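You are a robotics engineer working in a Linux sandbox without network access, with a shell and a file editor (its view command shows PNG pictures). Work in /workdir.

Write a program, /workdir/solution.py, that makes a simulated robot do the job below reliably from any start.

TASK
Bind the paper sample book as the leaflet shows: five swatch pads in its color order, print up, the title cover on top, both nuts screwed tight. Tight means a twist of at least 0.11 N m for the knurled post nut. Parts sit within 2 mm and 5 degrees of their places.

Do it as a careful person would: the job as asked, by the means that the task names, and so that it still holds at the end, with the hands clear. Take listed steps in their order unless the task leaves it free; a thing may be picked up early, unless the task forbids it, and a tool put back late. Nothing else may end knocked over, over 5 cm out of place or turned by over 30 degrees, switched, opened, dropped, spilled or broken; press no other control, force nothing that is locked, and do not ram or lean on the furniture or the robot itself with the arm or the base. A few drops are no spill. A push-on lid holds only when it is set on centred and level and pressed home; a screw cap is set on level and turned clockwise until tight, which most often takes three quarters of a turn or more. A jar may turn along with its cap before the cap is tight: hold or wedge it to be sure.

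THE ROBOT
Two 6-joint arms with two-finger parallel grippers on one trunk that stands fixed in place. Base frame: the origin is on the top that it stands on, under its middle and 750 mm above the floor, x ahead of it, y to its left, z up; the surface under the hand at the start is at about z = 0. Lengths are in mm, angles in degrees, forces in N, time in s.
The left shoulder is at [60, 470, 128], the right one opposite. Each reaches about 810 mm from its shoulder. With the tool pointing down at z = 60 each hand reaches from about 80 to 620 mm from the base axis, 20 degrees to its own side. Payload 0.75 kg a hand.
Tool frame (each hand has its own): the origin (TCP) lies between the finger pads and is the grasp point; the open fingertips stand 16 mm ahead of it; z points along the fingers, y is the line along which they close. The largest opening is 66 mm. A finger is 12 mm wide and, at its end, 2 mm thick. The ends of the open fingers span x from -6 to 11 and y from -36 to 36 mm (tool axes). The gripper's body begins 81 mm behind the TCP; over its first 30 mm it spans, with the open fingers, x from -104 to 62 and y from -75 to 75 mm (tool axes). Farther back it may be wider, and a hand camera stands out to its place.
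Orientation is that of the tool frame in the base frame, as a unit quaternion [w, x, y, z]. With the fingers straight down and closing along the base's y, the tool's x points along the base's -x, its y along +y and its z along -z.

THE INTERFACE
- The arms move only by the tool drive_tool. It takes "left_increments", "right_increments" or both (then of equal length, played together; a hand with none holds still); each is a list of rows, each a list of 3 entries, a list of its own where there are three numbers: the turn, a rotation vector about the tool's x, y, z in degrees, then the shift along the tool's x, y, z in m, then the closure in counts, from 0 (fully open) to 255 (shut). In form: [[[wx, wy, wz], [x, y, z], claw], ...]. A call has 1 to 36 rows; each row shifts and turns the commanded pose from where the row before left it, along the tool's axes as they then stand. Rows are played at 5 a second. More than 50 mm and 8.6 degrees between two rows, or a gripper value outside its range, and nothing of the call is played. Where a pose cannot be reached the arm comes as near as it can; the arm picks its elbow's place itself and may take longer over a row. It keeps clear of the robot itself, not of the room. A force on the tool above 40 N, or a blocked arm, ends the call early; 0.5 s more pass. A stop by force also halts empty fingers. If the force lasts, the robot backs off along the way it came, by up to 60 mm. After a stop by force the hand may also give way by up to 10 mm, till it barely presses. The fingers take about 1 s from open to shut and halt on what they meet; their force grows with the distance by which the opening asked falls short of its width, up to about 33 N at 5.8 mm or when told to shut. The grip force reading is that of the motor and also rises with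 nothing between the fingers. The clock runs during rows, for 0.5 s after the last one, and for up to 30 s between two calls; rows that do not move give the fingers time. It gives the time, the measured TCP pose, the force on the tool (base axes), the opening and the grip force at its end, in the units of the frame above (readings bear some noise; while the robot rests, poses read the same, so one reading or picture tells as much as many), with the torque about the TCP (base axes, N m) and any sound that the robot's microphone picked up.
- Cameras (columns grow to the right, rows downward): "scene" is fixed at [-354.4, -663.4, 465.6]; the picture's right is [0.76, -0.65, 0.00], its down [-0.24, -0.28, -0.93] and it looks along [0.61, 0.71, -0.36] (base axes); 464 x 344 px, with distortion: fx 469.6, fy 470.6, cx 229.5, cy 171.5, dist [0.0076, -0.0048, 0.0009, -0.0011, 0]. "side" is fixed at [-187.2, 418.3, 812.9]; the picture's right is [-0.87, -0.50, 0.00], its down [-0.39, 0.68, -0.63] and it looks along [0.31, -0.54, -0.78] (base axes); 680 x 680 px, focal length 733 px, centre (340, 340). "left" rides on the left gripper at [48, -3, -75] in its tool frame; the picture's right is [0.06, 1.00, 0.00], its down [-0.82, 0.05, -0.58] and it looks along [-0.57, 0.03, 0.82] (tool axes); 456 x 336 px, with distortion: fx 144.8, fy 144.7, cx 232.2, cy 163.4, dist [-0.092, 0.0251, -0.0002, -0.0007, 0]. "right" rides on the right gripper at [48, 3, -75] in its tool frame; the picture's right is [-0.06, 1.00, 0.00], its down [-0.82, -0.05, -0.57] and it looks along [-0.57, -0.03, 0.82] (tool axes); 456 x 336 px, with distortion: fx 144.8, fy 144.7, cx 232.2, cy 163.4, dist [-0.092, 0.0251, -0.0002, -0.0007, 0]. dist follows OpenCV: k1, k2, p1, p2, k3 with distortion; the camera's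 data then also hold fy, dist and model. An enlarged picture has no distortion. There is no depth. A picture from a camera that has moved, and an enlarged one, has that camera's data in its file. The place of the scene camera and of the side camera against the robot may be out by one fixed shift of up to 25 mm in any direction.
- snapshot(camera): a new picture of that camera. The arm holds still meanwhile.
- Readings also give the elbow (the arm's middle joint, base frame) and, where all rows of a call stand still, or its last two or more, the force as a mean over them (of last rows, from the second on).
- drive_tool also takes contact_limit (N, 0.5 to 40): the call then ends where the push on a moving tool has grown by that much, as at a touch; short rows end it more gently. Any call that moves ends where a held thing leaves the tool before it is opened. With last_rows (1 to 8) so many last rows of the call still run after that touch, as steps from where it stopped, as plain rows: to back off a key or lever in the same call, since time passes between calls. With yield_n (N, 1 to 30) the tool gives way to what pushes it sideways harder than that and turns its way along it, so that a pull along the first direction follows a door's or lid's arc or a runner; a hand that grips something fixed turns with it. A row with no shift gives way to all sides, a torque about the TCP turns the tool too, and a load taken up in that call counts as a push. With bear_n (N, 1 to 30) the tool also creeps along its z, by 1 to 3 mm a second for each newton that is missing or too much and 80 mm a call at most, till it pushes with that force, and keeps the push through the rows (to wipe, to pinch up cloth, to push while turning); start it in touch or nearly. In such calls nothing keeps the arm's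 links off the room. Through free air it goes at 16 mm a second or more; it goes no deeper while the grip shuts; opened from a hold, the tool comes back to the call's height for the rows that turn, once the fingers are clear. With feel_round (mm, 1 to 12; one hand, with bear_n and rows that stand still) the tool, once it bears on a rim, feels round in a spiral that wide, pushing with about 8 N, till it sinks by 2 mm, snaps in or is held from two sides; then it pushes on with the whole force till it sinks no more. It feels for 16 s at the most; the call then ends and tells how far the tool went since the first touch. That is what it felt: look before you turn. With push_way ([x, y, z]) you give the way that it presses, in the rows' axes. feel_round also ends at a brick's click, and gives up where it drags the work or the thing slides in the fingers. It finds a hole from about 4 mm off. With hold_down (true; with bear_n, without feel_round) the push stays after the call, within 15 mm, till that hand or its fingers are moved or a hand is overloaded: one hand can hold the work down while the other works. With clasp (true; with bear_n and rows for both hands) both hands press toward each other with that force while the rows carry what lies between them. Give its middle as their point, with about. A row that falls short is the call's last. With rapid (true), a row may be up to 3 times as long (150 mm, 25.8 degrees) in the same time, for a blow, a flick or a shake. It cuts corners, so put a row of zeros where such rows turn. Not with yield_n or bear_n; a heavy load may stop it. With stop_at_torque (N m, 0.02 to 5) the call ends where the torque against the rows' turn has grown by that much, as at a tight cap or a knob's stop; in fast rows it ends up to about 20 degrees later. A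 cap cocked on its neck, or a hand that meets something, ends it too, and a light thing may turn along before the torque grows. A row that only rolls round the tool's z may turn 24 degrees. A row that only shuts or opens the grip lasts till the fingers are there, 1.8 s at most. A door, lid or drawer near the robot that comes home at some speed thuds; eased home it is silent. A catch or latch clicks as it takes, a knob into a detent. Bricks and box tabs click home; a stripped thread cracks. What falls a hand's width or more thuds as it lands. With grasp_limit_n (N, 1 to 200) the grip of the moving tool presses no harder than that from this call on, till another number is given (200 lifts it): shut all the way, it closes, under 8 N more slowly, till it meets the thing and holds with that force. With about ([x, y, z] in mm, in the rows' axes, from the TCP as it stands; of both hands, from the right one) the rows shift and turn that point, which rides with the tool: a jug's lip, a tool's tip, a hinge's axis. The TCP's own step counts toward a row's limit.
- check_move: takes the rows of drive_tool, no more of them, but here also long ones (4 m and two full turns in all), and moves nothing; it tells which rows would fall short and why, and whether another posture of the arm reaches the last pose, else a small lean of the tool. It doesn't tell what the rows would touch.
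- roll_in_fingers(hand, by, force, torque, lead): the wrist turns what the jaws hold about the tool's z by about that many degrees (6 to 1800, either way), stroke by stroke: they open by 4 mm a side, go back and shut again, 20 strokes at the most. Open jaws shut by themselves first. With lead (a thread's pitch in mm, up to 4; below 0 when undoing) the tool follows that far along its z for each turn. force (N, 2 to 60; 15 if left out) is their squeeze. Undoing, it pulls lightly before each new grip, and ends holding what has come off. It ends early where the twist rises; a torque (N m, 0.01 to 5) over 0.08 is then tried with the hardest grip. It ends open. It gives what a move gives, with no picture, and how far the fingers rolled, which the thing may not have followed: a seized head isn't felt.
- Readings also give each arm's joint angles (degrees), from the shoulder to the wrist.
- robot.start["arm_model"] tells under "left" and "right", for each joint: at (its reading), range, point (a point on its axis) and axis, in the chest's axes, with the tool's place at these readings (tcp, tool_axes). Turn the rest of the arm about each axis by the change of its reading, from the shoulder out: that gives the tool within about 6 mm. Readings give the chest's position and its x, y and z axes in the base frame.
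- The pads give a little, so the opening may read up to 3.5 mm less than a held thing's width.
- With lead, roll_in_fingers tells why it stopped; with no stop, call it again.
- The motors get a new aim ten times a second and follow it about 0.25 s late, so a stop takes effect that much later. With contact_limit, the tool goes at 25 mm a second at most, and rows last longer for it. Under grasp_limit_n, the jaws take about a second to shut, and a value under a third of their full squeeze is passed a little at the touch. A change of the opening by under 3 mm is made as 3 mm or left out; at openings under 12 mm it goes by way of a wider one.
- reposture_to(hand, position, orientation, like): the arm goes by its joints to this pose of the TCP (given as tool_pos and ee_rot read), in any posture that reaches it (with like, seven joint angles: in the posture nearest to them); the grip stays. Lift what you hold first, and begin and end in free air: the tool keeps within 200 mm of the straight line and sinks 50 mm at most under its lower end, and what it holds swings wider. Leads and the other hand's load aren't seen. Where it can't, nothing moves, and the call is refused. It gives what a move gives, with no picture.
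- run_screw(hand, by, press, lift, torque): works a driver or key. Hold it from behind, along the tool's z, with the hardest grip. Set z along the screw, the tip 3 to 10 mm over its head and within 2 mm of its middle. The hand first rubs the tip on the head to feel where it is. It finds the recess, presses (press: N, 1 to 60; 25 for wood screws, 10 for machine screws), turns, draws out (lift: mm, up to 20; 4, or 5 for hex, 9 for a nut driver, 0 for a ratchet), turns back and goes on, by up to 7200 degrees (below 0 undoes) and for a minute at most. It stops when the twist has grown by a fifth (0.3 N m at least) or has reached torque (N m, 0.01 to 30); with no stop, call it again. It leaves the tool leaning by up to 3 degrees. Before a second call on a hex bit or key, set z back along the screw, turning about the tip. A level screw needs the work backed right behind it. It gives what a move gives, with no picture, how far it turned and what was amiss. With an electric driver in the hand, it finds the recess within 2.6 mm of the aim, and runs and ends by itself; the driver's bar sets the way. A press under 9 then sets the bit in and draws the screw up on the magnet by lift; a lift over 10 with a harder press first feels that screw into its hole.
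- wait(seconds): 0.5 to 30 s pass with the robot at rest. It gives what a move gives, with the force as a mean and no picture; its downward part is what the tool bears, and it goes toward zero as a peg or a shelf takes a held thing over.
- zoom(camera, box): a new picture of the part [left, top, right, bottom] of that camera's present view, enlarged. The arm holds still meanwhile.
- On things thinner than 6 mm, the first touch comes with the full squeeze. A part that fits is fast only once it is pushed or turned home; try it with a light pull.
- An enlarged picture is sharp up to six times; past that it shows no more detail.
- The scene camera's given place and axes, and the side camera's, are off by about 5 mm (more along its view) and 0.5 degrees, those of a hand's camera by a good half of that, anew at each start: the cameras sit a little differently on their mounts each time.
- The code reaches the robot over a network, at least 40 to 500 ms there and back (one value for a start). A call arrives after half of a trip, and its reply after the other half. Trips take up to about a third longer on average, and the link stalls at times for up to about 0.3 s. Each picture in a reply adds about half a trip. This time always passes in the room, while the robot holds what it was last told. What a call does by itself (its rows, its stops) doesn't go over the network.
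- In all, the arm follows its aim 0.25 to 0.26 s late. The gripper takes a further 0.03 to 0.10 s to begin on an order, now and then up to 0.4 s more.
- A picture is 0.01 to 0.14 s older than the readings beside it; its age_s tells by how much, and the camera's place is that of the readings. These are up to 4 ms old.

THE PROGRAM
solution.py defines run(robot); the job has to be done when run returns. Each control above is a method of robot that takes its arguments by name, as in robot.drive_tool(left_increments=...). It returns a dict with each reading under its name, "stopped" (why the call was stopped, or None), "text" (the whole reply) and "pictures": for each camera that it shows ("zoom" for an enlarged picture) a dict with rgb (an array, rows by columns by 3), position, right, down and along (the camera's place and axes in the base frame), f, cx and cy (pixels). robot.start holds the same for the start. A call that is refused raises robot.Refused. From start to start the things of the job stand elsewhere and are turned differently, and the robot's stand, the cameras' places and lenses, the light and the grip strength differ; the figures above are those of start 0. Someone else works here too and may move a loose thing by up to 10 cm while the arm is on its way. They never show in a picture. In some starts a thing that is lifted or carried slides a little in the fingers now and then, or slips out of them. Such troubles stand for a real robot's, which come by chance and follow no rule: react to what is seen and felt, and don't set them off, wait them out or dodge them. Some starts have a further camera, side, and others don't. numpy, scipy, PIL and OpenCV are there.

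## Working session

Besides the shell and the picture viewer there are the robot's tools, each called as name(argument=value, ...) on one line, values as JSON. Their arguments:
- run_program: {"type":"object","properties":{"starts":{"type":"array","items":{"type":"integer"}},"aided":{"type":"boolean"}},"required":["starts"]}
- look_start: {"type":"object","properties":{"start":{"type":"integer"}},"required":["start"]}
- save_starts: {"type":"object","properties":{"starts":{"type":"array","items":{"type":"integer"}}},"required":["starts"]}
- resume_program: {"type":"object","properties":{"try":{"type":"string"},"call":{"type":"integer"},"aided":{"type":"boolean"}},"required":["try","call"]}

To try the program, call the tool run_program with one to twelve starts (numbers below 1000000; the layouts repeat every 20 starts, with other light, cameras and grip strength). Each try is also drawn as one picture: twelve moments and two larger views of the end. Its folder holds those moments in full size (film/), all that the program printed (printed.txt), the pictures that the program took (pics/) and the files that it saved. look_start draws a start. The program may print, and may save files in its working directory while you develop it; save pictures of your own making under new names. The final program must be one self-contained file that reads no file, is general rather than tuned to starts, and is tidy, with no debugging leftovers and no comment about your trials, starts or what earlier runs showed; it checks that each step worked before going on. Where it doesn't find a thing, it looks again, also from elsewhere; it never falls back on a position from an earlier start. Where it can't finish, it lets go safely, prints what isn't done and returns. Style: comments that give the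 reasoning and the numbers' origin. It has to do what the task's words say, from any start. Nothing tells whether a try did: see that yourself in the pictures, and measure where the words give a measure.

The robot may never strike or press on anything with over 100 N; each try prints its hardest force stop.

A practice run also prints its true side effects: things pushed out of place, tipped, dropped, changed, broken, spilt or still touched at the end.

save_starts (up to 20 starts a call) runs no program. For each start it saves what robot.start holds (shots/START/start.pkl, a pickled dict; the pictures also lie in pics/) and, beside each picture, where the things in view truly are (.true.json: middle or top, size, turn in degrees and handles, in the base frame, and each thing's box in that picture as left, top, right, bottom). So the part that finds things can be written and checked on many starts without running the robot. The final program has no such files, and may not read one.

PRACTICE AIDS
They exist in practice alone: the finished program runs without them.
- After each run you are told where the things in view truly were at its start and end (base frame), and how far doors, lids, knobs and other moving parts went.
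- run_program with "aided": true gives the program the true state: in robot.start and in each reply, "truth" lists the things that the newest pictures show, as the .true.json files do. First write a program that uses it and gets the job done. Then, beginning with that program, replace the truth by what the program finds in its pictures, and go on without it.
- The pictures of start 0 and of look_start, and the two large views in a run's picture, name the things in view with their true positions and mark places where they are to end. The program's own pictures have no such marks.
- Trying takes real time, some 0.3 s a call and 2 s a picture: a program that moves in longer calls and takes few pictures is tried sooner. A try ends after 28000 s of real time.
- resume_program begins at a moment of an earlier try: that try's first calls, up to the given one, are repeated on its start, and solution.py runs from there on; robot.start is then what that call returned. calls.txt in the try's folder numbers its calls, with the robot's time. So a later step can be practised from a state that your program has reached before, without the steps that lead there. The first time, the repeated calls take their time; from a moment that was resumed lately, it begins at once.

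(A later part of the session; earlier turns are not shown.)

```bash
cd /workdir && cat src/c_see.py
```

```text
# ---------------------------------------------------------------- the things (sizes in mm, measured in enlarged pictures)

# Colours as (log red/green, log green/blue), which shade leaves alone: each in cool light, and in sunshine.
COLOURS = {
    "purple": ((0.24, -0.44), (0.41, -0.30)), "red": ((0.75, 0.05), (0.97, 0.19)),
    "green": ((-0.31, 0.38), (-0.15, 0.51)), "yellow": ((0.12, 0.77), (0.25, 0.94)),
    "orange": ((0.42, 0.57), (0.58, 0.76)), "white": ((-0.01, 0.03), (0.06, 0.09)),
    "navy": ((-0.15, -0.27), (0.0, -0.12)), "wood": ((0.25, 0.11), (0.52, 0.43)),
    "board": ((0.09, 0.19), (0.21, 0.35)), "table": ((0.03, 0.35), (0.19, 0.52)),
}
PAD_COLOURS = ["purple", "red", "green", "yellow", "orange", "white"]

BOARD_TOP = 12.0        # above the table
BATTEN_TOP = 20.0       # where the pads and the title cover lie at first
BACK_TOP = 14.5
POST_HEIGHT = 50.7      # above the back cover
PAD = (146.0, 50.0, 8.0)
COVER = (150.0, 54.0, 3.0)
HOLES = np.array([[48.0, 16.0, 0.0], [-48.0, 16.0, 0.0]])   # from the middle of the printed face; posts alike
HOLE_RADIUS, POST_RADIUS = 2.9, 2.5
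NUT_RADIUS, BORE_RADIUS = 8.9, 2.8
FINGERTIP = 16.0        # ahead of the TCP


def circle(radius, centre=(0, 0, 0), count=24):
    a = np.arange(count) * 2 * np.pi / count
    return np.c_[radius * np.cos(a), radius * np.sin(a), np.zeros(count)] + centre


def slab(size, rounding=3.0, top=(0, 0, 0)):
    """Corner points of a plate with rounded corners, from the middle of its top face."""
    arcs = circle(rounding, count=12) @ pose(turn=(0, 0, 15))[:3, :3]
    face = arcs + np.sign(arcs) * [size[0] / 2 - rounding, size[1] / 2 - rounding, 0] + top
    return np.vstack([face, face - [0, 0, size[2]]])


def rod(radius, bottom, top):
    return np.vstack([circle(radius, bottom, 48), circle(radius, top, 48)])


class Outline:
    """A convex piece of a thing. The fit looks for its silhouette.

    kind: "solid" has the colour inside, "hole" has it outside, "edge" is any sharp step."""

    def __init__(self, corners, colour=None, kind="solid", spacing=4.0):
        self.corners, self.colour, self.kind, self.spacing = np.asarray(corners, float), colour, kind, spacing

    def samples(self, view, T):
        """Points on the silhouette (in the thing's frame), and the outward normals in the picture."""
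        pixels = view.project(apply(T, self.corners))
        hull = cv2.convexHull(pixels.astype(np.float32), returnPoints=False)[:, 0]
        a, b = hull, np.roll(hull, -1)
        along = pixels[b] - pixels[a]
        ends = np.cumsum(np.linalg.norm(along, axis=1))
        count = int(np.clip(ends[-1] / self.spacing, 10, 240))
        way = (np.arange(count) + 0.5) * ends[-1] / count
        k = np.searchsorted(ends, way)
        part = 1 - (ends[k] - way) / np.linalg.norm(along[k], axis=1)
        points = self.corners[a[k]] + part[:, None] * (self.corners[b[k]] - self.corners[a[k]])
        return points, unit(along[k])[:, ::-1] * [1, -1]


def fingers(opening):
    """The fingers' ends in the tool frame: the tip's two corners, and the edges that run back from them."""
    corners = np.array([[9.7, 0, 16], [-0.3, 0, 16], [16.4, 31.8, -32], [-11.7, 0, -51], [0, 50, -55]])
    return [Outline((corners + [0, opening / 2, 0]) * [1, side, 1], "black", spacing=3.0) for side in (-1, 1)]


# The two wooden corners that the back cover lies in, and a post's end from its flat tip down.
NEST = [Outline(slab((31.7, 72.4, 3), 0.3, (68.35 * end, 0, 0.7)), "wood") for end in (-1, 1)]
POST_END = [Outline(circle(1.55), spacing=2.5),
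            Outline(np.vstack([circle(1.55), rod(POST_RADIUS, (0, 0, -7), (0, 0, -1))]), spacing=3.0)]
# A nut's frame: its middle, with z toward the closed end, which is domed by 1 mm.
BORE = np.array([0, 0, -7.0])
NUT_BODY = np.vstack([rod(NUT_RADIUS, BORE, (0, 0, 6)), circle(6, -BORE)])
NUT = [Outline(NUT_BODY, "brass", spacing=3.0)]
# Over the book a nut's side mirrors the dark cover, and only its top looks like brass.
NUT_OVER_BOOK = [Outline(NUT_BODY, kind="edge", spacing=3.0), Outline(circle(NUT_RADIUS, (0, 0, 6), 48), "brass", spacing=3.0)]
ROLLS = (0, 25, -25, 50, -50, 75, -75)      # a fallen part may lean on something; a fit finds it from 13 degrees off
HALF_TURN = pose(turn=(0, 0, 180))
OTHER_END = pose(turn=(180, 0, 0))
LABEL = np.array([(x, y, 0) for x in range(-40, 41, 5) for y in (-3, 0, 3)])   # white on the title cover only
TEXT = np.array([(x, -15.5, 0) for x in range(12, 54)])                          # the line on a pad

# The leaflet's frame: the middle of its dark picture "from above", x to the right, y up the sheet. Its marks
# are that picture and the back cover of step 1; steps 2 to 6 each show the next pad in full colour.
LEAFLET_LEAN, LEAFLET_HEIGHT = 63.0, 42.0
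LEAFLET_MARKS = [Outline([(-91, -33, 0), (91, -33, 0), (91, 33, 0), (-91, 33, 0)], "ink"),
                 Outline([(-298, 170, 0), (-280, 183, 0), (-209, 156, 0), (-227, 143, 0)], "ink", spacing=2.0)]
LEAFLET_PADS = np.array([(-153, 183, 0), (-54, 182, 0), (44, 181, 0), (-253, 99, 0), (-153, 99, 0)])


class Part:
    """A swatch pad or a cover. Its frame: the middle of the printed face, x along it, y toward the holes."""

    def __init__(self, name, colour, size):
        self.name, self.colour, self.size, self.thickness = name, colour, size, size[2]
        self.body = [Outline(slab(size), colour)]
        self.holes = [Outline(circle(HOLE_RADIUS, hole), colour, "hole", 2.0) for hole in HOLES]
        self.back = pose((0, 0, -self.thickness), (0, 180, 0))      # from one face to the other
        self.home = None                                            # where it lay at first


# ---------------------------------------------------------------- pictures

class View:
    """An enlarged picture (it has no distortion), and the pose of its camera."""

    def __init__(self, picture, camera):
        self.camera, self.f, self.centre = camera, picture["f"], np.array([picture["cx"], picture["cy"]])
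        self.rgb = cv2.GaussianBlur(picture["rgb"].astype(np.float32), (0, 0), 0.7)
        self.shape = self.rgb.shape[:2]
        logs = np.log(cv2.GaussianBlur(self.rgb, (0, 0), 0.7) + 8)      # + 8 quiets the grain in the dark
        self.tint = logs[..., :2] - logs[..., 1:]
        self.distance = {}
        for name, ends in COLOURS.items():
            cool, warm = np.float32(ends)
            warmth = np.clip((self.tint - cool) @ (warm - cool) / np.sum((warm - cool) ** 2), 0, 1)
            self.distance[name] = np.linalg.norm(self.tint - cool - warmth[..., None] * (warm - cool), axis=2)
        self.hidden = np.zeros(self.shape, np.uint8)
        self.known = {}

    def project(self, points):
        seen = apply(inverse(self.camera), points)
        return self.f * seen[..., :2] / np.maximum(seen[..., 2:], 1) + self.centre

    def on_plane(self, pixels, plane):
        """Where the rays through these pixels meet the x-y plane of a pose, in that pose's frame."""
        camera = inverse(plane) @ self.camera
        slopes = (np.asarray(pixels, float) - self.centre) / self.f
        rays = np.concatenate([slopes, np.ones_like(slopes[..., :1])], axis=-1) @ camera[:3, :3].T
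        return camera[:3, 3] - rays * camera[2, 3] / np.minimum(rays[..., 2:], -0.05)

    def hide(self, points):
        hull = cv2.convexHull(np.clip(self.project(points), -5000, 5000).astype(np.int32))
        cv2.fillConvexPoly(self.hidden, hull, 1)

    def hide_all_but(self, points):
        window = np.ones_like(self.hidden)
        cv2.fillConvexPoly(window, cv2.convexHull(np.round(self.project(points)).astype(np.int32)), 0)
        self.hidden |= window

    def pick(self, image, pixels):
        x, y = np.moveaxis(np.asarray(pixels, np.float32).reshape(len(pixels), -1, 2), -1, 0)
        values = cv2.remap(image, x, y, cv2.INTER_LINEAR, borderMode=cv2.BORDER_REPLICATE)
        return values.reshape(np.shape(pixels)[:-1] + image.shape[2:])

    def shows(self, pixels, margin=3):
        inside = np.all((pixels > margin) & (pixels < np.array(self.shape[::-1]) - 1 - margin), axis=-1)
        return inside & (self.pick(self.hidden, pixels) == 0)

    def likeness(self, colour):
        """From 0 to 1 for each pixel: whether this is the nearest of the known colours."""
        if colour not in self.known:
            if colour == "black":
                lead = 0.3 * np.log(0.5 * np.median(self.rgb) / (self.rgb.max(axis=2) + 1))
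            elif colour == "ink":           # much darker than the paper round it, in sun or shade
                light = self.rgb.max(axis=2) + 1
                lead = 0.3 * np.log(0.55 * cv2.morphologyEx(light, cv2.MORPH_CLOSE, np.ones((61, 61))) / light)
            elif colour == "brass":         # like the yellow paper, but redder, and paler in its gleam
                lead = np.minimum(self.tint[..., 1] - 0.59, 0.5 * self.tint[..., 1] + 0.05 - self.tint[..., 0])
            else:
                lead = np.min([d for name, d in self.distance.items() if name != colour], 0) - self.distance[colour]
            self.known[colour] = (0.5 + 0.5 * np.tanh(lead / 0.06)).astype(np.float32)
        return self.known[colour]

    def blobs(self, colour, least, gaps=0):
        """The outlines (pixels) of the patches of one colour, largest first; gaps of so many pixels are bridged."""
        mask = ((self.likeness(colour) > 0.5) & (self.hidden == 0)).astype(np.uint8)
        mask = cv2.morphologyEx(mask, cv2.MORPH_CLOSE, np.ones((gaps | 1, gaps | 1), np.uint8))
        mask = cv2.morphologyEx(mask, cv2.MORPH_OPEN, np.ones((3, 3), np.uint8))
        found = cv2.findContours(mask, cv2.RETR_EXTERNAL, cv2.CHAIN_APPROX_NONE)[0]
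        return [c[:, 0] for c in sorted(found, key=cv2.contourArea, reverse=True) if cv2.contourArea(c) > least]


def find_edges(view, outline, T, reach):
    """Searches so many pixels to either side of a silhouette for the thing's real edge.

    Gives the points that are in view, their normals, the pixels of the edge, and how plain it is."""
    points, normals = outline.samples(view, T)
    pixels = view.project(apply(T, points))
    seen = view.shows(pixels)
    points, normals, pixels = points[seen], normals[seen], pixels[seen]
    if not len(points):
        return points, normals, pixels, np.zeros(0)
    steps = np.arange(-reach - 3, reach + 3.1, 0.5)
    line = pixels[:, None] + steps[:, None] * normals[:, None]
    aside = normals[:, None, ::-1] * [1, -1]
    rgb = sum(view.pick(view.rgb, line + k * aside) for k in (-1, 0, 1)) / 3
    inner, outer = rgb[:, 4:-8], rgb[:, 8:-4]
    jump = np.linalg.norm(outer - inner, axis=2)
    score = jump / (np.linalg.norm(outer + inner, axis=2) / 2 + 40)
    if outline.kind == "hole":
        score *= inner.sum(axis=2) < outer.sum(axis=2)
    if outline.kind != "edge":
        like = view.pick(view.likeness(outline.colour), line)
        score *= like[:, 12:] if outline.kind == "hole" else like[:, :-12] * (1 - 0.85 * like[:, 12:])
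    score *= view.shows(line[:, 6:-6], 1) * np.exp(-0.5 * (steps[6:-6] / reach) ** 2)
    rows, best = np.arange(len(points)), score.argmax(axis=1)
    strength = score[rows, best]
    for _ in range(3):      # the colour tells which edge it is, the steepest place tells where exactly
        best = np.clip(best, 1, jump.shape[1] - 2)
        best += np.argmax([jump[rows, best + k] for k in (-1, 0, 1)], axis=0) - 1
    best = np.clip(best, 1, jump.shape[1] - 2)
    a, b, c = (jump[rows, best + k] for k in (-1, 0, 1))
    offset = steps[6:-6][best] + np.clip(0.25 * (a - c) / np.minimum(a - 2 * b + c, -1e-6), -0.5, 0.5)
    return points, normals, pixels + offset[:, None] * normals, np.clip(strength / 0.05 - 0.4, 0, 1)


class Fit:
    """The pose at which a thing's outlines lie on the edges in a picture.

    slack: how far the guess may be off, as (mm along x, y, z, degrees about them) in the thing's frame.
    share: the part of the visible outline that has an edge within 1.2 pixels; count: so many points;
    quality: ranks fits by both, and by how closely the points lie on the edges."""

    def __init__(self, view, outlines, guess, slack, reaches=(20, 12, 7, 4, 2.5, 2.5)):
        self.T, self.share, self.count = guess, 0.0, 0
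        x, slack = np.zeros(6), np.asarray(slack, float)
        for reach in reaches:
            points, normals, edges, plain = map(np.concatenate, zip(*(find_edges(view, o, self.T, reach) for o in outlines)))
            if plain.sum() < 6:
                self.share, self.count = 0.0, 0
                return

            def misses(x):
                return ((view.project(apply(guess @ pose(x[:3], x[3:]), points)) - edges) * normals).sum(axis=1)

            scale = max(reach / 4, 0.5)
            miss = misses(x)
            J = np.transpose([(misses(x + 1e-3 * e) - miss) / 1e-3 for e in np.eye(6)])
            for soft in (3, 2, 1, 1):       # stray edges count less and less
                weight = plain / (1 + (miss / (soft * scale)) ** 2) ** 2 / (2 * scale) ** 2
                x = x - np.linalg.solve(J.T @ (J * weight[:, None]) + np.diag(slack ** -2.0),
                                        J.T @ (weight * miss) + x / slack ** 2)
                miss = misses(x)
            self.T = guess @ pose(x[:3], x[3:])
            self.count = int(np.sum((np.abs(miss) < 1.2) & (plain > 0.2)))
            self.share = self.count / len(points)
            self.quality = self.share * np.sum(np.exp(-0.5 * (miss / 0.8) ** 2) * (plain > 0.2))


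def share_on_edges(view, outlines, T, within=1.5):
    """How much of these outlines is seen where this pose puts them (0 if they are out of view)."""
    points, normals, edges, plain = map(np.concatenate, zip(*(find_edges(view, o, T, 3) for o in outlines)))
    if len(points) < 6:
        return 0.0
    return np.mean((np.linalg.norm(view.project(apply(T, points)) - edges, axis=1) < within) & (plain > 0.2))


def search(view, outlines, T, reach):
    """Tries every shift of some outlines in the picture, up to so many pixels; for small shiny things.

    Gives the best shift, and from 0 to 1 how much of the outlines then lies on edges that run their way."""
    points, normals = map(np.concatenate, zip(*(o.samples(view, T) for o in outlines)))
    logs = np.log(cv2.GaussianBlur(view.rgb, (0, 0), 1.0) + 20)
    slopes = [cv2.Sobel(logs, cv2.CV_32F, *order) / 8 for order in ((1, 0), (0, 1))]
    steps = np.arange(-reach, reach + 1)
    shifts = np.stack(np.meshgrid(steps, steps), axis=-1).reshape(-1, 2)
    pixels = view.project(apply(T, points))[:, None] + shifts
    gx, gy = (view.pick(slope, pixels) for slope in slopes)
    nx, ny = normals.T[..., None, None]
    across, along = np.linalg.norm(gx * nx + gy * ny, axis=2), np.linalg.norm(gx * ny - gy * nx, axis=2)
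    clear = np.maximum(across - along, 0) * view.shows(pixels)
    score = np.mean(clear / (clear + 0.05), axis=0)
    return shifts[score.argmax()], score.max()


def find_slabs(view, colour, outlines, plane, rolls=(0,)):
    """Fits a pad or cover to each large patch of its colour that lies near a plane; the best fits come first.

    A patch that seems too long is nearer than the plane. One that seems too short is further, or else it is
    cut off by a finger or the picture's border, so each of its ends is tried as the true one."""
    fits, camera = [], apply(inverse(plane), view.camera[:3, 3])
    for blob in view.blobs(colour, 40)[:3]:
        rim = view.on_plane(blob, plane)[:, :2].astype(np.float32)
        middle, (a, b), angle = cv2.minAreaRect(rim)
        if not 0.15 < cv2.contourArea(rim) / (PAD[0] * PAD[1]) < 3:
            continue
        spare = (PAD[0] - max(a, b)) / 2
        for scale, shift in [(PAD[0] / max(a, b), 0)] + [(1, shift) for shift in (0, spare, -spare) if spare > 8]:
            patch = plane @ pose(camera + scale * ((*middle, 0) - camera), (0, 0, angle if a > b else angle + 90))
            for roll in rolls:
                fit = Fit(view, outlines, patch @ pose((shift, 0, 0), (roll, 0, 0)), [15, 15, 15, 8, 6, 10])
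                if fit.share > 0.45 and fit.count > 25 and fit.T[2, 3] > -15 and abs((inverse(plane) @ fit.T)[2, 3]) < 60:
                    fits.append(fit)
    return sorted(fits, key=lambda fit: -fit.quality)


def find_part(view, part, plane):
    """The pose of a part's face that is in view (printed or not), or None; and whether its holes' side is plain."""
    fits = [fit for fit in find_slabs(view, part.colour, part.body, plane, ROLLS) if fit.share > 0.65]
    if part.colour == "navy":       # the label tells it from the back cover, unless it has fallen on its face
        fits = [fit for fit in fits if shows_label(view, fit.T)] + (fits if part.home is not None else [])
    for fit in fits:
        face = fit.T if apply(inverse(fit.T), view.camera[:3, 3])[2] > -part.thickness / 2 else fit.T @ part.back
        sides = [face, face @ HALF_TURN]
        signs = [darkness_of_holes(view, T) + 3 * darkness_of_text(view, T) * (part.size == PAD) for T in sides]
        return sides[np.argmax(signs)], np.ptp(signs) > 0.15
    return None, False


def darkness_of_holes(view, T):
    """By how much the places of the holes are darker than the paper round them (log)."""
    spots = apply(T, [np.vstack([circle(1.0, hole, 8), circle(6.0, hole, 8)]) for hole in HOLES])
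    pixels = view.project(spots)
    light = np.log(view.pick(view.rgb, pixels).sum(axis=2) + 24)
    dark = np.median(light[:, 8:], axis=1) - light[:, :8].mean(axis=1)
    return np.sum(dark * view.shows(pixels).all(axis=1))


def darkness_of_text(view, T):
    """The same for a pad's line of text, against the darker of its two sides: 0.09 or more, and 0 on the back."""
    pixels = view.project(apply(T, TEXT + np.array([-5, -1, 0, 1, 5])[:, None, None] * [0, 1, 0]))
    light, seen = np.log(view.pick(view.rgb, pixels).sum(axis=2) + 24), view.shows(pixels).all(axis=0)
    return (np.minimum(light[0], light[4]) - light[1:4].mean(axis=0)) @ seen / max(seen.sum(), 10)


def shows_label(view, T):
    return view.pick(view.likeness("navy"), view.project(apply(T, LABEL))).mean() < 0.6


def shows_print(view, part, T):
    return darkness_of_text(view, T) > 0.035 if part.size == PAD else shows_label(view, T)


def find_back_cover(view, outlines=NEST):
    """The back cover's pose, by the nest's outlines or its own; or None. The posts tell which way round it lies."""
    posts = [Outline(rod(POST_RADIUS, hole, hole + [0, 0, POST_HEIGHT]), spacing=2.0) for hole in HOLES]
    for fit in find_slabs(view, "navy", outlines, level(BACK_TOP)):
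        if not shows_label(view, fit.T):
            return max((fit.T, fit.T @ HALF_TURN), key=lambda T: search(view, posts, T, 3)[1])
    return None


def spot_nuts(view, height=13):
    """Where brass patches of a nut's size are, taken to be at that height (between table and board)."""
    found = []
    for blob in view.blobs("brass", 20, round(view.f / 40)):    # gleams cut a nut into stripes
        hull, sides = cv2.moments(cv2.convexHull(blob)), cv2.minAreaRect(blob)[1]
        place = view.on_plane([hull["m10"] / hull["m00"], hull["m01"] / hull["m00"]], pose((0, 0, height)))
        place[2] = height
        radius = np.sqrt(hull["m00"] / np.pi) * apply(inverse(view.camera), place)[2] / view.f
        if 0.7 < radius / NUT_RADIUS < 1.7 and max(sides) < 2.2 * min(sides):
            found.append(place)
    return found


def amid_navy(view, place):
    """Whether a spot shows against the title cover."""
    facing = pose(place, view.camera[:3, :3])
    ring = view.project(apply(facing, circle(2 * NUT_RADIUS)))
    return np.sum(view.pick(view.likeness("navy"), ring) * view.shows(ring)) > 0.2 * view.shows(ring).sum()


def fit_nut(view, place):
    """The pose of the nut near a place, standing or lying, or None. Its ends aren't told apart here."""
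    fits = []
    for spot in sorted(spot_nuts(view, place[2]), key=lambda spot: np.linalg.norm(spot - place))[:1]:
        for height in place[2] + np.array([-6, 6]):
            middle = np.r_[view.on_plane(view.project(spot), pose((0, 0, height)))[:2], height]
            fits.append(Fit(view, NUT, pose(middle), [5, 5, 10, 6, 6, 0.01]))
            for yaw in range(0, 180, 30):
                lying = pose(middle, (0, 0, yaw)) @ pose(turn=(0, 90, 0))
                fits.append(Fit(view, NUT, lying, [10, 5, 5, 20, 6, 0.01]))
    best = max(fits, key=lambda fit: fit.share, default=None)
    P('    nutfit', best and best.share)  #DEV
    return best.T if best and best.share > 0.6 else None


def track_nut(view, guess):
    """The pose of an upright nut within some 4 mm of a guess, in the fingers or on a post; or None."""
    shift, _ = search(view, NUT_OVER_BOOK[:1], guess, 45)
    start = guess @ pose(view.on_plane(view.project(guess[:3, 3]) + shift, guess))
    fit = Fit(view, NUT_OVER_BOOK, start, [3, 3, 5, 3, 3, 0.01], (12, 7, 4, 2.5, 2.5))
    P('    track', fit.share)  #DEV
    return fit.T if fit.share > 0.65 else None


def shows_bore(view, nut):
    """Whether the end that this pose takes for the open one has a dark, sharply bounded middle."""
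    bore = [Outline(circle(BORE_RADIUS, BORE), "brass", "hole", 2.0)]
    fit = Fit(view, bore, nut, [1.5, 1.5, 0.01, 0.01, 0.01, 0.01], (10, 6, 3, 2.5))
    inner, outer = (np.median(view.pick(view.rgb, view.project(apply(fit.T, circle(radius, BORE)))).sum(axis=1)) + 24
                    for radius in (BORE_RADIUS - 0.7, BORE_RADIUS + 0.7))
    P('    bore', fit.share, inner / outer)  #DEV
    return fit.share > 0.6 and inner < 0.7 * outer


def read_leaflet(view):
    """The five pads' colours from the bottom of the book up, and the leaflet's pose; None if they aren't plain."""
    along_pad = np.array([(x, y - 0.38 * x, 0) for x in range(-20, 21, 4) for y in (-2, 2)])
    for blob in view.blobs("ink", 300)[:12]:
        x, y, _ = view.on_plane(cv2.minAreaRect(blob)[0], pose((0, 0, LEAFLET_HEIGHT)))
        for yaw in (-90, -110, -70) if np.hypot(x, y) < 1200 else ():
            T = pose((x, y, LEAFLET_HEIGHT), (0, 0, yaw)) @ pose(turn=(LEAFLET_LEAN, 0, 0))
            for marks in LEAFLET_MARKS[:1], LEAFLET_MARKS:
                T = Fit(view, marks, T, [40, 40, 40, 3, 10, 5]).T
            pixels = view.project(apply(T, LEAFLET_PADS[:, None] + along_pad))
            if min(share_on_edges(view, [mark], T) for mark in LEAFLET_MARKS) > 0.5 and view.shows(pixels).all():
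                distances = np.array([np.median(view.pick(view.distance[name], pixels), axis=1) for name in PAD_COLOURS])
                order = [PAD_COLOURS[k] for k in distances.argmin(axis=0)]
                best, second = np.sort(distances, axis=0)[:2]
                P('   ', order, best, second)  #DEV
                if len(set(order)) == len(order) and np.all(best < 0.6 * second):
                    return order, T
    return None
```

```bash
cd /workdir && cat src/d_hand.py src/e_book.py
```

```text
# ---------------------------------------------------------------- a hand with its camera

class Hand(Arm):
    """Things are measured in the tool frame and at close range, where the arm's own errors drop out."""

    NEAR = (70, 0, 396, 240)        # the part of the picture that shows a whole pad, in the fingers or under them
    CLEAR = 115.0                   # the TCP's height: posts 65, fingertips 16, sag and a pivoted load 34
    PARKED = (270, 270, 230, 90)    # x, y to its own side, z, yaw: out of the other arm's way, looking inward
    PAD_FORCE = 25                  # holds a pad against the 5 N pushes that bring it down the posts
    HARDEST = 200
    ASKEW = 9                       # a part that leans more is not flat, and not far down the posts either

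    def __init__(self, robot, hand):
        super().__init__(robot, hand)
        picture = robot.start["pictures"][hand]
        axes = Rotation.from_matrix(np.transpose([picture["right"], picture["down"], picture["along"]]))
        self.mount = inverse(self.as_read) @ pose(picture["position"], axes.as_matrix())
        self.mount_known = self.bend_known = False
        self.lens = picture
        self.taken_at = None        # the joint angles at which its load was picked up

    def look(self, box=NEAR, tag=None):
        """An enlarged picture, with the fingers masked out."""
        if not self.rested:
            self.read(self.robot.wait(seconds=0.5))
            self.rested = True
        self.note(tag, self.q.copy(), self.bend.copy(), self.mount.copy(), self.width)  #DEV
        picture = self.robot.zoom(camera=self.hand, box=list(box))["pictures"]["zoom"]
        if not self.mount_known:
            # The camera sits some 3 mm off its given place; its own fingers show by how much.
            fit = Fit(View(picture, self.mount), fingers(self.width), np.eye(4), [4, 4, 4, 0.01, 0.01, 0.01])
            if fit.count > 130:     # of some 200 points on their edges
                self.mount, self.mount_known = inverse(fit.T) @ self.mount, True
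        view = View(picture, self.at @ self.mount)
        margin = 1.5 if self.mount_known else 6
        for finger in fingers(self.width - 2 * margin):
            view.hide(apply(self.at, finger.corners + [margin, 0, margin]))
        return view

    def look_closely(self, point, tag=None):
        """The sharpest enlargement (six times) round a point."""
        lens, seen = self.lens, apply(inverse(self.at @ self.mount), point)
        slope = seen[:2] / seen[2]
        slope *= 1 + np.polyval([0.025, -0.092, 0], slope @ slope)      # the lens's k2 and k1
        size = np.array(lens["rgb"].shape[1::-1])
        corner = np.clip(lens["f"] * slope + [lens["cx"], lens["cy"]] - size / 12, 0, size * 5 / 6)
        return self.look(np.round(np.r_[corner, corner + size / 6]).astype(int).tolist(), tag)

    def levelled(self, T):
        """Takes a measured thing to lie level, which shows the wrist's bend; gives the thing's pose anew."""
        thing = inverse(self.at) @ T
        if lean(T) < (3.5 if self.bend_known else 12):      # from one posture to another it changes by 2 degrees
            self.level(thing)
            self.bend_known = True
        return self.at @ thing

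    def station(self, x, y, z, yaw, tilt=0):
        """A pose that is given for the left hand, and mirrored for the right one."""
        return pointing_down((x, y * self.side, z), yaw * self.side, tilt)

    def distance_to(self, place):
        return np.linalg.norm((place - self.shoulder)[:2])

    def gets_to(self, T):
        return self.reaches(T, raised(T, self.CLEAR - T[2, 3]))

    def within_reach(self, T):
        """A pose for looking, drawn toward the shoulder if need be: a far thing's first sighting is rough."""
        inward = unit((self.shoulder - T[:3, 3]) * [1, 1, 0])
        return next(filter(self.gets_to, (pose(inward * way) @ T for way in range(0, 61, 10))), T)

    def travel(self, goal):
        """Goes to a pose; further sideways only at a height where the fingers and their load clear the posts."""
        here = self.at
        way = difference(goal, here)
        if np.linalg.norm(way[:2]) > 12 or np.linalg.norm(way[3:]) > 10:
            self.rise()
            if goal[2, 3] < self.CLEAR - 12:
                self.move(raised(goal, self.CLEAR - goal[2, 3]))
        self.move(goal, step=35 if self.at[2, 3] > 150 or np.linalg.norm(way[:2]) > 12 else 15)

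    def rise(self, height=CLEAR):
        here = self.at
        if here[2, 3] < height - 12:
            self.move(self.within_reach(raised(here, height - here[2, 3])), step=15)

    def park(self):
        goal = self.station(*self.PARKED)
        if np.abs(difference(goal, self.at)).max() > 15:
            self.travel(goal)

    def shut_on(self, name, width, force):
        """Shuts the fingers on a thing of that width; the pads give, so the opening reads up to 3.5 mm less."""
        self.grip(0, force)
        self.taken_at = self.q.copy()
        P('  grip', self.width, self.reply[self.hand + '_grip_force'])  #DEV
        if not max(width - 5, 1) < self.width < width + 4:
            raise Trouble("the fingers missed the " + name)

    def release(self):
        self.taken_at = None
        if self.claw == 255:
            self.grip(min(self.width + 20, self.OPENING))

    def let_go(self):
        """Puts a load back where it came from, and rises with open fingers."""
        if self.taken_at is not None and np.abs(self.q - self.taken_at).max() > 0.5:
            self.grip(0)        # if the load has slipped out, the fingers now shut
            try:
                if self.width > 1:
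                    self.set_down(self.forward(self.taken_at))
            except Trouble as trouble:
                print("While putting a thing back:", trouble)
        self.release()
        if abs(self.at[2, 1]) > 0.3:        # one finger lies under the thing
            self.move(self.within_reach(backed(self.at, 40)), step=15)
        self.rise()
        if self.claw:
            self.grip(self.OPENING)

    def set_down(self, goal):
        self.travel(raised(goal, 14))
        self.touch_down(goal)
        self.release()

    def holding(self, part, guess):
        """The pose of a part in the fingers (tool frame); it may have slid or pivoted since the guess."""
        if self.width > part.size[1] - 5:
            view = self.look(tag='held')
            for slid in ((0, 0), (8, 0), (-8, 0), (0, 12), (0, -12), (0, 25), (0, -25)):
                start = self.at @ pose((slid[0], 0, 0)) @ guess @ pose(turn=(0, slid[1], 0))
                fit = Fit(view, part.body, start, [5, 2, 4, 2, 6, 2])
                fit = Fit(view, part.body + part.holes, fit.T, [3] * 6, (7, 4, 2.5, 2.5))
                if fit.share > 0.7 and share_on_edges(view, part.holes, fit.T) > 0.4:
                    P('    held', fit.share, difference(inverse(self.at) @ fit.T, guess), self.width)  #DEV
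                    return inverse(self.at) @ fit.T
        raise Trouble("the %s is not in the fingers" % part.name)

    def holding_nut(self, guess):
        """The same for an upright nut."""
        if self.width > 2 * NUT_RADIUS - 5:
            nut = track_nut(self.look_closely(apply(self.at, guess[:3, 3]), 'heldnut'), self.at @ guess)
            if nut is not None:
                P('    heldnut', (inverse(self.at) @ nut)[:3, 3], lean(nut), self.width)  #DEV
                return inverse(self.at) @ nut
        raise Trouble("the nut is not in the fingers")

    def first_reached(self, poses):
        return next(filter(self.gets_to, poses), poses[0])

    def locate(self, part, T, grasps, steepest=40):
        """Finds a part near pose T, from 52 mm before one of these grasps (poses in the frame of its face).

        Returns the pose of the face in view, and whether that is the printed one."""
        for _ in range(6):
            righting = max(lean(T) - steepest, 0) * unit(np.cross(T[:3, 2], (0, 0, 1)) + 1e-9)
            facing = pose(T[:3, 3], righting) @ pose(turn=T[:3, :3])
            self.travel(self.within_reach(backed(self.first_reached(facing @ grasps), 52)))
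            view = self.look(tag='part')
            found, plain = find_part(view, part, facing)
            if found is None:
                break
            if plain:
                found = Fit(view, part.body + part.holes, found, [3] * 6, (4, 2.5, 2.5)).T
            printed = shows_print(view, part, found)
            found = self.levelled(found)
            change, T = difference(found, T), found
            P('  part', change, plain, printed, lean(T))  #DEV
            if plain and np.linalg.norm(change[:3]) < 16 and np.linalg.norm(change[3:]) < 12:
                return T, printed
        raise Trouble("the %s is not where it was seen" % part.name)

    def pick(self, part, T, grasp):
        """Finds a part that lies flat near pose T, and grips it. Returns its pose in the fingers."""
        # In the last joint's gap of 18 degrees the fingers have to turn the part a little.
        grasps = [pose(turn=(0, 0, turn)) @ grasp for turn in (0, 10, -10)]
        for _ in range(3):
            T, printed = self.locate(part, T, grasps)
            if not printed or lean(T) > self.ASKEW:
                break
            angle = self.hover(self.first_reached(T @ grasps), 14, HOLES * [1, 0, 0], 1.5)
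            fit = Fit(self.look(tag='still'), part.body, T, [4, 4, 4, 2, 2, 3])     # someone may have moved it
            P('  still', fit.share, difference(fit.T, T))  #DEV
            if fit.share > 0.65 and np.linalg.norm(difference(fit.T, T)[:2]) < 5:
                self.sink(angle, T[2, 3] - fit.T[2, 3])
                self.shut_on(part.name, part.size[1], self.PAD_FORCE)
                return inverse(grasp)
        raise Trouble("the %s does not lie as it did" % part.name)

    def seize(self, part, T, grasps, width):
        """Grips a part in any pose, coming along the tool's axis. Returns its pose in the fingers."""
        goal = self.first_reached(T @ grasps)
        self.travel(backed(goal, 36))
        fit = Fit(self.look(tag='seize'), part.body, T, [8, 8, 8, 4, 4, 4])     # the arm's errors change with its posture
        P('  seize', fit.share, difference(fit.T, T))  #DEV
        if fit.share < 0.6:
            raise Trouble("the %s does not lie as it did" % part.name)
        goal = fit.T @ inverse(T) @ goal
        self.grip(min(width + 14, self.OPENING))
        for way in (18, 9, 0):
            self.move(backed(goal, way), step=10)
            P('    in', apply(inverse(goal), self.at[:3, 3]), self.force)  #DEV
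        held = inverse(self.at) @ fit.T
        self.shut_on(part.name, width, self.PAD_FORCE)
        return held


# ---------------------------------------------------------------- the book

class Book:
    """The back cover and what lies on it. Its frame is the back cover's, like that of a part."""

    def __init__(self):
        self.parts, self.sighting = [], None
        self.measured = {}      # for each hand: the pose as that hand finds it, and the hand's bend there
        self.measured_by = None

    @property
    def height(self):
        return sum(part.thickness for part in self.parts)

    def find(self, view, bare=NEST):
        """The book's pose in a picture, or None; bare: the outlines to go by while nothing lies on it."""
        if not self.parts:
            return find_back_cover(view, bare)
        top = self.parts[-1]
        for fit in find_slabs(view, top.colour, top.body, level(BACK_TOP + self.height)):
            T = fit.T @ level(-self.height)
            return max((T, T @ HALF_TURN), key=lambda T: T[:3, 0] @ self.sighting[:3, 0])
        return None

    def start_from(self, sighting):
        self.sighting, self.measured, self.measured_by = flat(sighting, BACK_TOP), {}, None

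    def as_seen_by(self, hand):
        return self.measured[hand][0] if hand in self.measured else self.sighting

    def pose_for(self, hand):
        """The same, for work at the book: the hand takes up the bend that it has there."""
        if hand in self.measured:
            hand.bend = self.measured[hand][1].copy()
        return self.as_seen_by(hand)

    def grasp(self, hand):
        """The tool's pose in a part's frame: across its middle, the camera toward the arm's own side.

        The fingertips reach 8 mm down: to the underside of a pad, and 3 mm short of the board for the
        thin cover. The fingers' middle is 2.5 mm off the TCP."""
        toward_arm = self.sighting[:3, 0] @ (hand.shoulder - self.sighting[:3, 3]) > 0
        return pose((0, 0, FINGERTIP - 8), (0, 0, 0 if toward_arm else 180)) @ pose((-2.5, 0, 0), (180, 0, 0))

    def grasps(self, hand, along=0):
        """The same either way round, and so far along the part."""
        return [pose((along, 0, 0), (0, 0, turn)) @ self.grasp(hand) for turn in (0, 180)]

    def is_under(self, T):
        return np.all(np.abs(apply(inverse(self.sighting), T[:3, 3])[:2]) < np.add(COVER[:2], 15))

    def has_on_posts(self, hand, part, T):
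        """Whether a part at that pose is threaded; the play in its holes lets it hang by 12 degrees."""
        mouths = apply(inverse(self.as_seen_by(hand)) @ T, HOLES - [0, 0, part.thickness])
        return lean(T) < 13.5 and np.abs(mouths - HOLES)[:, :2].max() < 6 and mouths[:, 2].max() < POST_HEIGHT - 3

    def has_slid_with(self, hand, T):
        """Whether the posts stand out of a part that lies off its place: then the whole book has moved."""
        depth = self.as_seen_by(hand)[2, 3] + POST_HEIGHT + 2 - T[2, 3]
        return (self.is_under(T) and lean(T) < hand.ASKEW and depth > 4
                and all(search_tip(hand, T @ pose(hole + [0, 0, depth]))[1] > 0.45 for hole in HOLES))

    def look_at(self, hand, extra=0):
        """Brings the empty hand to where it will hold the next part over the posts, and looks down."""
        for extra in (extra,) if hand in self.measured else (35, extra):
            hand.travel(hand.within_reach(self.pose_for(hand) @ pose((0, 0, POST_HEIGHT + 17 + extra)) @ self.grasp(hand)))
            view = hand.look(tag='stack')
            if hand not in self.measured:
                T = self.find(view)
                if T is None or T[:3, 0] @ self.sighting[:3, 0] < 0:
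                    raise Trouble("the book is not where it was seen")
                self.measured[hand] = hand.levelled(T), hand.bend.copy()
        return view

    def post_ends(self, hand, view):
        """The book's frame raised to the posts' tips, as its top shows it."""
        # A single pad is hard to tell from the back cover's rim round it, but it leaves the nest in view.
        outlines, height = (self.parts[-1].body, self.height) if len(self.parts) > 1 else (NEST, 0)
        fit = Fit(view, outlines, self.pose_for(hand) @ pose((0, 0, height)), [5, 5, 3, 2, 2, 3])
        P('  top', fit.share)  #DEV
        if fit.share < 0.5:
            raise Trouble("the top of the book does not look as it should")
        return hand.levelled(fit.T) @ pose((0, 0, POST_HEIGHT - height))

    def measure(self, hand, view):
        """Finds the book's pose anew: height and lean from its top, place and heading from the posts' tips."""
        ends = self.post_ends(hand, view)
        tips = np.array([hole + find_tip(hand, ends @ pose(hole)) for hole in HOLES])
        # The tips are 96 mm apart; that tells how far along their lines of sight they lie.
        camera = apply(inverse(ends), view.camera[:3, 3])
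        tips = camera + (tips - camera) * 96 / np.linalg.norm(tips[0] - tips[1])
        x, y, _ = tips[0] - tips[1]
        change = pose(tips.mean(axis=0), (0, 0, np.degrees(np.arctan2(y, x)))) @ pose(-HOLES.mean(axis=0))
        P('  book', difference(change, np.eye(4)), hand.bend[3:5])  #DEV
        if np.abs(difference(change, np.eye(4))).max() < 3:     # else a gleam was taken for a tip
            ends = ends @ change
        self.measured[hand], self.measured_by = (ends @ pose((0, 0, -POST_HEIGHT)), hand.bend.copy()), hand

    def tip_through_hole(self, hand, part, held, T):
        """How far the near post truly is from where pose T has it; the load bends the wrist by 0.7 mm or so."""
        hole = max(HOLES, key=lambda hole: apply(held, hole)[0])
        view = hand.look_closely(apply(hand.at @ held, hole), 'through')
        for depth in (0, part.thickness):       # only what shows through both ends of the hole counts
            view.hide_all_but(apply(hand.at @ held, circle(HOLE_RADIUS - 0.35, hole - [0, 0, depth])))
        tip = T @ pose(hole + [0, 0, POST_HEIGHT])
        shift, score = search(view, POST_END, tip, 16)
        off = tip[:3, :3] @ view.on_plane(view.project(tip[:3, 3]) + shift, tip)
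        P('  through', score, off)  #DEV
        return off if score > 0.1 else np.zeros(3)

    def thread(self, hand, part, held):
        """Sets a held part on both posts. Returns its pose in the fingers."""
        hand.rise()
        T, mouths = self.pose_for(hand), HOLES - [0, 0, part.thickness]
        on_tips = pose((0, 0, POST_HEIGHT + part.thickness))
        hand.travel(raised(T @ on_tips @ inverse(held), 25))
        for _ in range(3):
            held = hand.holding(part, held)
            # The chamfer takes a hole that is up to 1.4 mm off.
            hand.hover(T @ on_tips @ inverse(held), 4, apply(held, mouths), 1.0)
            held = hand.holding(part, held)
            T = pose(self.tip_through_hole(hand, part, held, T)) @ T
            angle = hand.hover(T @ on_tips @ inverse(held), 4, apply(held, mouths), 0.45)
            hand.sink(angle, 6)
            held = hand.holding(part, held)
            depths = POST_HEIGHT - apply(inverse(T) @ hand.at @ held, mouths)[:, 2]
            P('  sunk', depths, difference(inverse(T) @ hand.at @ held, on_tips))  #DEV
            if depths.min() > 2.0:
                self.measured[hand] = T, hand.bend.copy()
                return held
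            hand.move(raised(hand.at, 20))
        raise Trouble("the holes of the %s missed the posts" % part.name)

    def lower(self, hand, part, held):
        """Brings a threaded part down and lets go.

        The holes' rims can catch where the thread ends, and a hard push then wedges the part; so it goes
        in steps of 7 mm, which push with about 5 N, and is shaken on the way."""
        hand.taken_at = None        # from here on the posts keep it
        place, stalls, against = self.pose_for(hand) @ level(self.height + part.thickness), 0, np.zeros(3)
        while stalls < 5:
            goal = place @ inverse(held)
            gap = (hand.at - goal)[2, 3]
            if gap < 0.5 or (gap < 2 and stalls):
                break
            hand.shake_toward(pose(against) @ raised(goal, gap - 7), 1 + 0.4 * min(stalls, 3) * against.any())
            P('    step', gap, difference(hand.at, goal), hand.force)  #DEV
            if (hand.at - goal)[2, 3] < gap - 2:
                against = np.zeros(3)
                continue
            # A blocked arm also pushes outward, which keeps the rim on its ledge; the next step leans against that.
            stalls, against = stalls + 1, np.clip(against - (hand.at - goal)[:3, 3], -4, 4) * [1, 1, 0]
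            held = hand.holding(part, held)
            if abs(held[1, 2]) > 0.17:          # it has begun to roll out of the fingers
                break
        hand.release()

    def seat(self, hand, part):
        """Checks that a part lies flat on the one below; one that hangs on the posts is taken and lowered again."""
        place = level(self.height + part.thickness)
        for _ in range(5):
            view = self.look_at(hand)
            T = self.pose_for(hand)
            fits = [Fit(view, part.body, T @ raised(place, gap), [2, 2, 10, 4, 4, 1])
                    for gap in np.arange(0, POST_HEIGHT - self.height, 10)]
            fit = max(fits, key=lambda fit: fit.share)
            off = apply(inverse(T @ place) @ fit.T, HOLES) - HOLES
            P('  seat', fit.share, off.ravel(), difference(fit.T, T @ place)[3:])  #DEV
            # The first pad's edge blurs with the back cover's.
            if fit.share > 0.75 and np.abs(off).max() < 5 and off[:, 2].max() < (2 if self.parts else 4.5):
                self.parts.append(part)
                self.measured_by = None
                return self.measure(hand, view)
            T, _ = hand.locate(part, flat(fit.T, T[2, 3] + POST_HEIGHT), self.grasps(hand))
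            if not self.has_on_posts(hand, part, T):
                if not self.has_slid_with(hand, T):
                    raise Trouble("the %s is not on the posts" % part.name)
                self.slide(hand, part, T, self.height + part.thickness)
                continue
            hand.sink(hand.hover(T @ raised(self.grasp(hand), 2), 14, HOLES * [1, 0, 0], 1.5))
            held = inverse(hand.at) @ T
            hand.shut_on(part.name, part.size[1], hand.PAD_FORCE)
            hand.taken_at = None
            self.lower(hand, part, hand.holding(part, held))
        raise Trouble("the %s hangs on the posts" % part.name)

    def keep_in_nest(self, hand):
        """A mishap can push the book onto its nest's rim, where it would spin under the nuts; it is slid back."""
        top = self.parts[-1] if self.parts else Part("back cover", "navy", COVER)
        for _ in range(4):
            nest, T = self.pose_for(hand), self.find(self.look_at(hand, 35), top.body)
            if T is None:
                raise Trouble("the book is not where it was seen")
            off = apply(T, HOLES) - apply(nest, HOLES)
            P('  nest', off.ravel(), lean(T))  #DEV
            if np.abs(off[:, :2]).max() < 5:
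                return
            self.slide(hand, top, T @ level(self.height), self.height)
        raise Trouble("the book does not go back into its nest")

    def slide(self, hand, top, T, height):
        """Grips the book low down by its top part, which is at pose T and at that height in it, and takes it to the nest."""
        goal, self.measured_by = self.as_seen_by(hand) @ level(height), None
        held = hand.seize(top, T, [raised(grasp, min(16 - height, 0) if height else 5) for grasp in self.grasps(hand)], 52)
        hand.taken_at = None
        hand.move(raised(goal @ inverse(held), 4), step=8)
        for above in (0, -4):
            hand.shake_toward(raised(goal @ inverse(held), above))
        hand.let_go()


def search_tip(hand, tip):
    """How far a post's tip lies from that pose, in its level plane; and how plain it is (0.6 to 0.8 as a rule)."""
    view = hand.look_closely(tip[:3, 3], 'post')
    shift, score = search(view, POST_END, tip, 26)
    P('    tip', score, shift)  #DEV
    return view.on_plane(view.project(tip[:3, 3]) + shift, tip), score


def find_tip(hand, tip):
    off, score = search_tip(hand, tip)
    return off * (score > 0.35)
```

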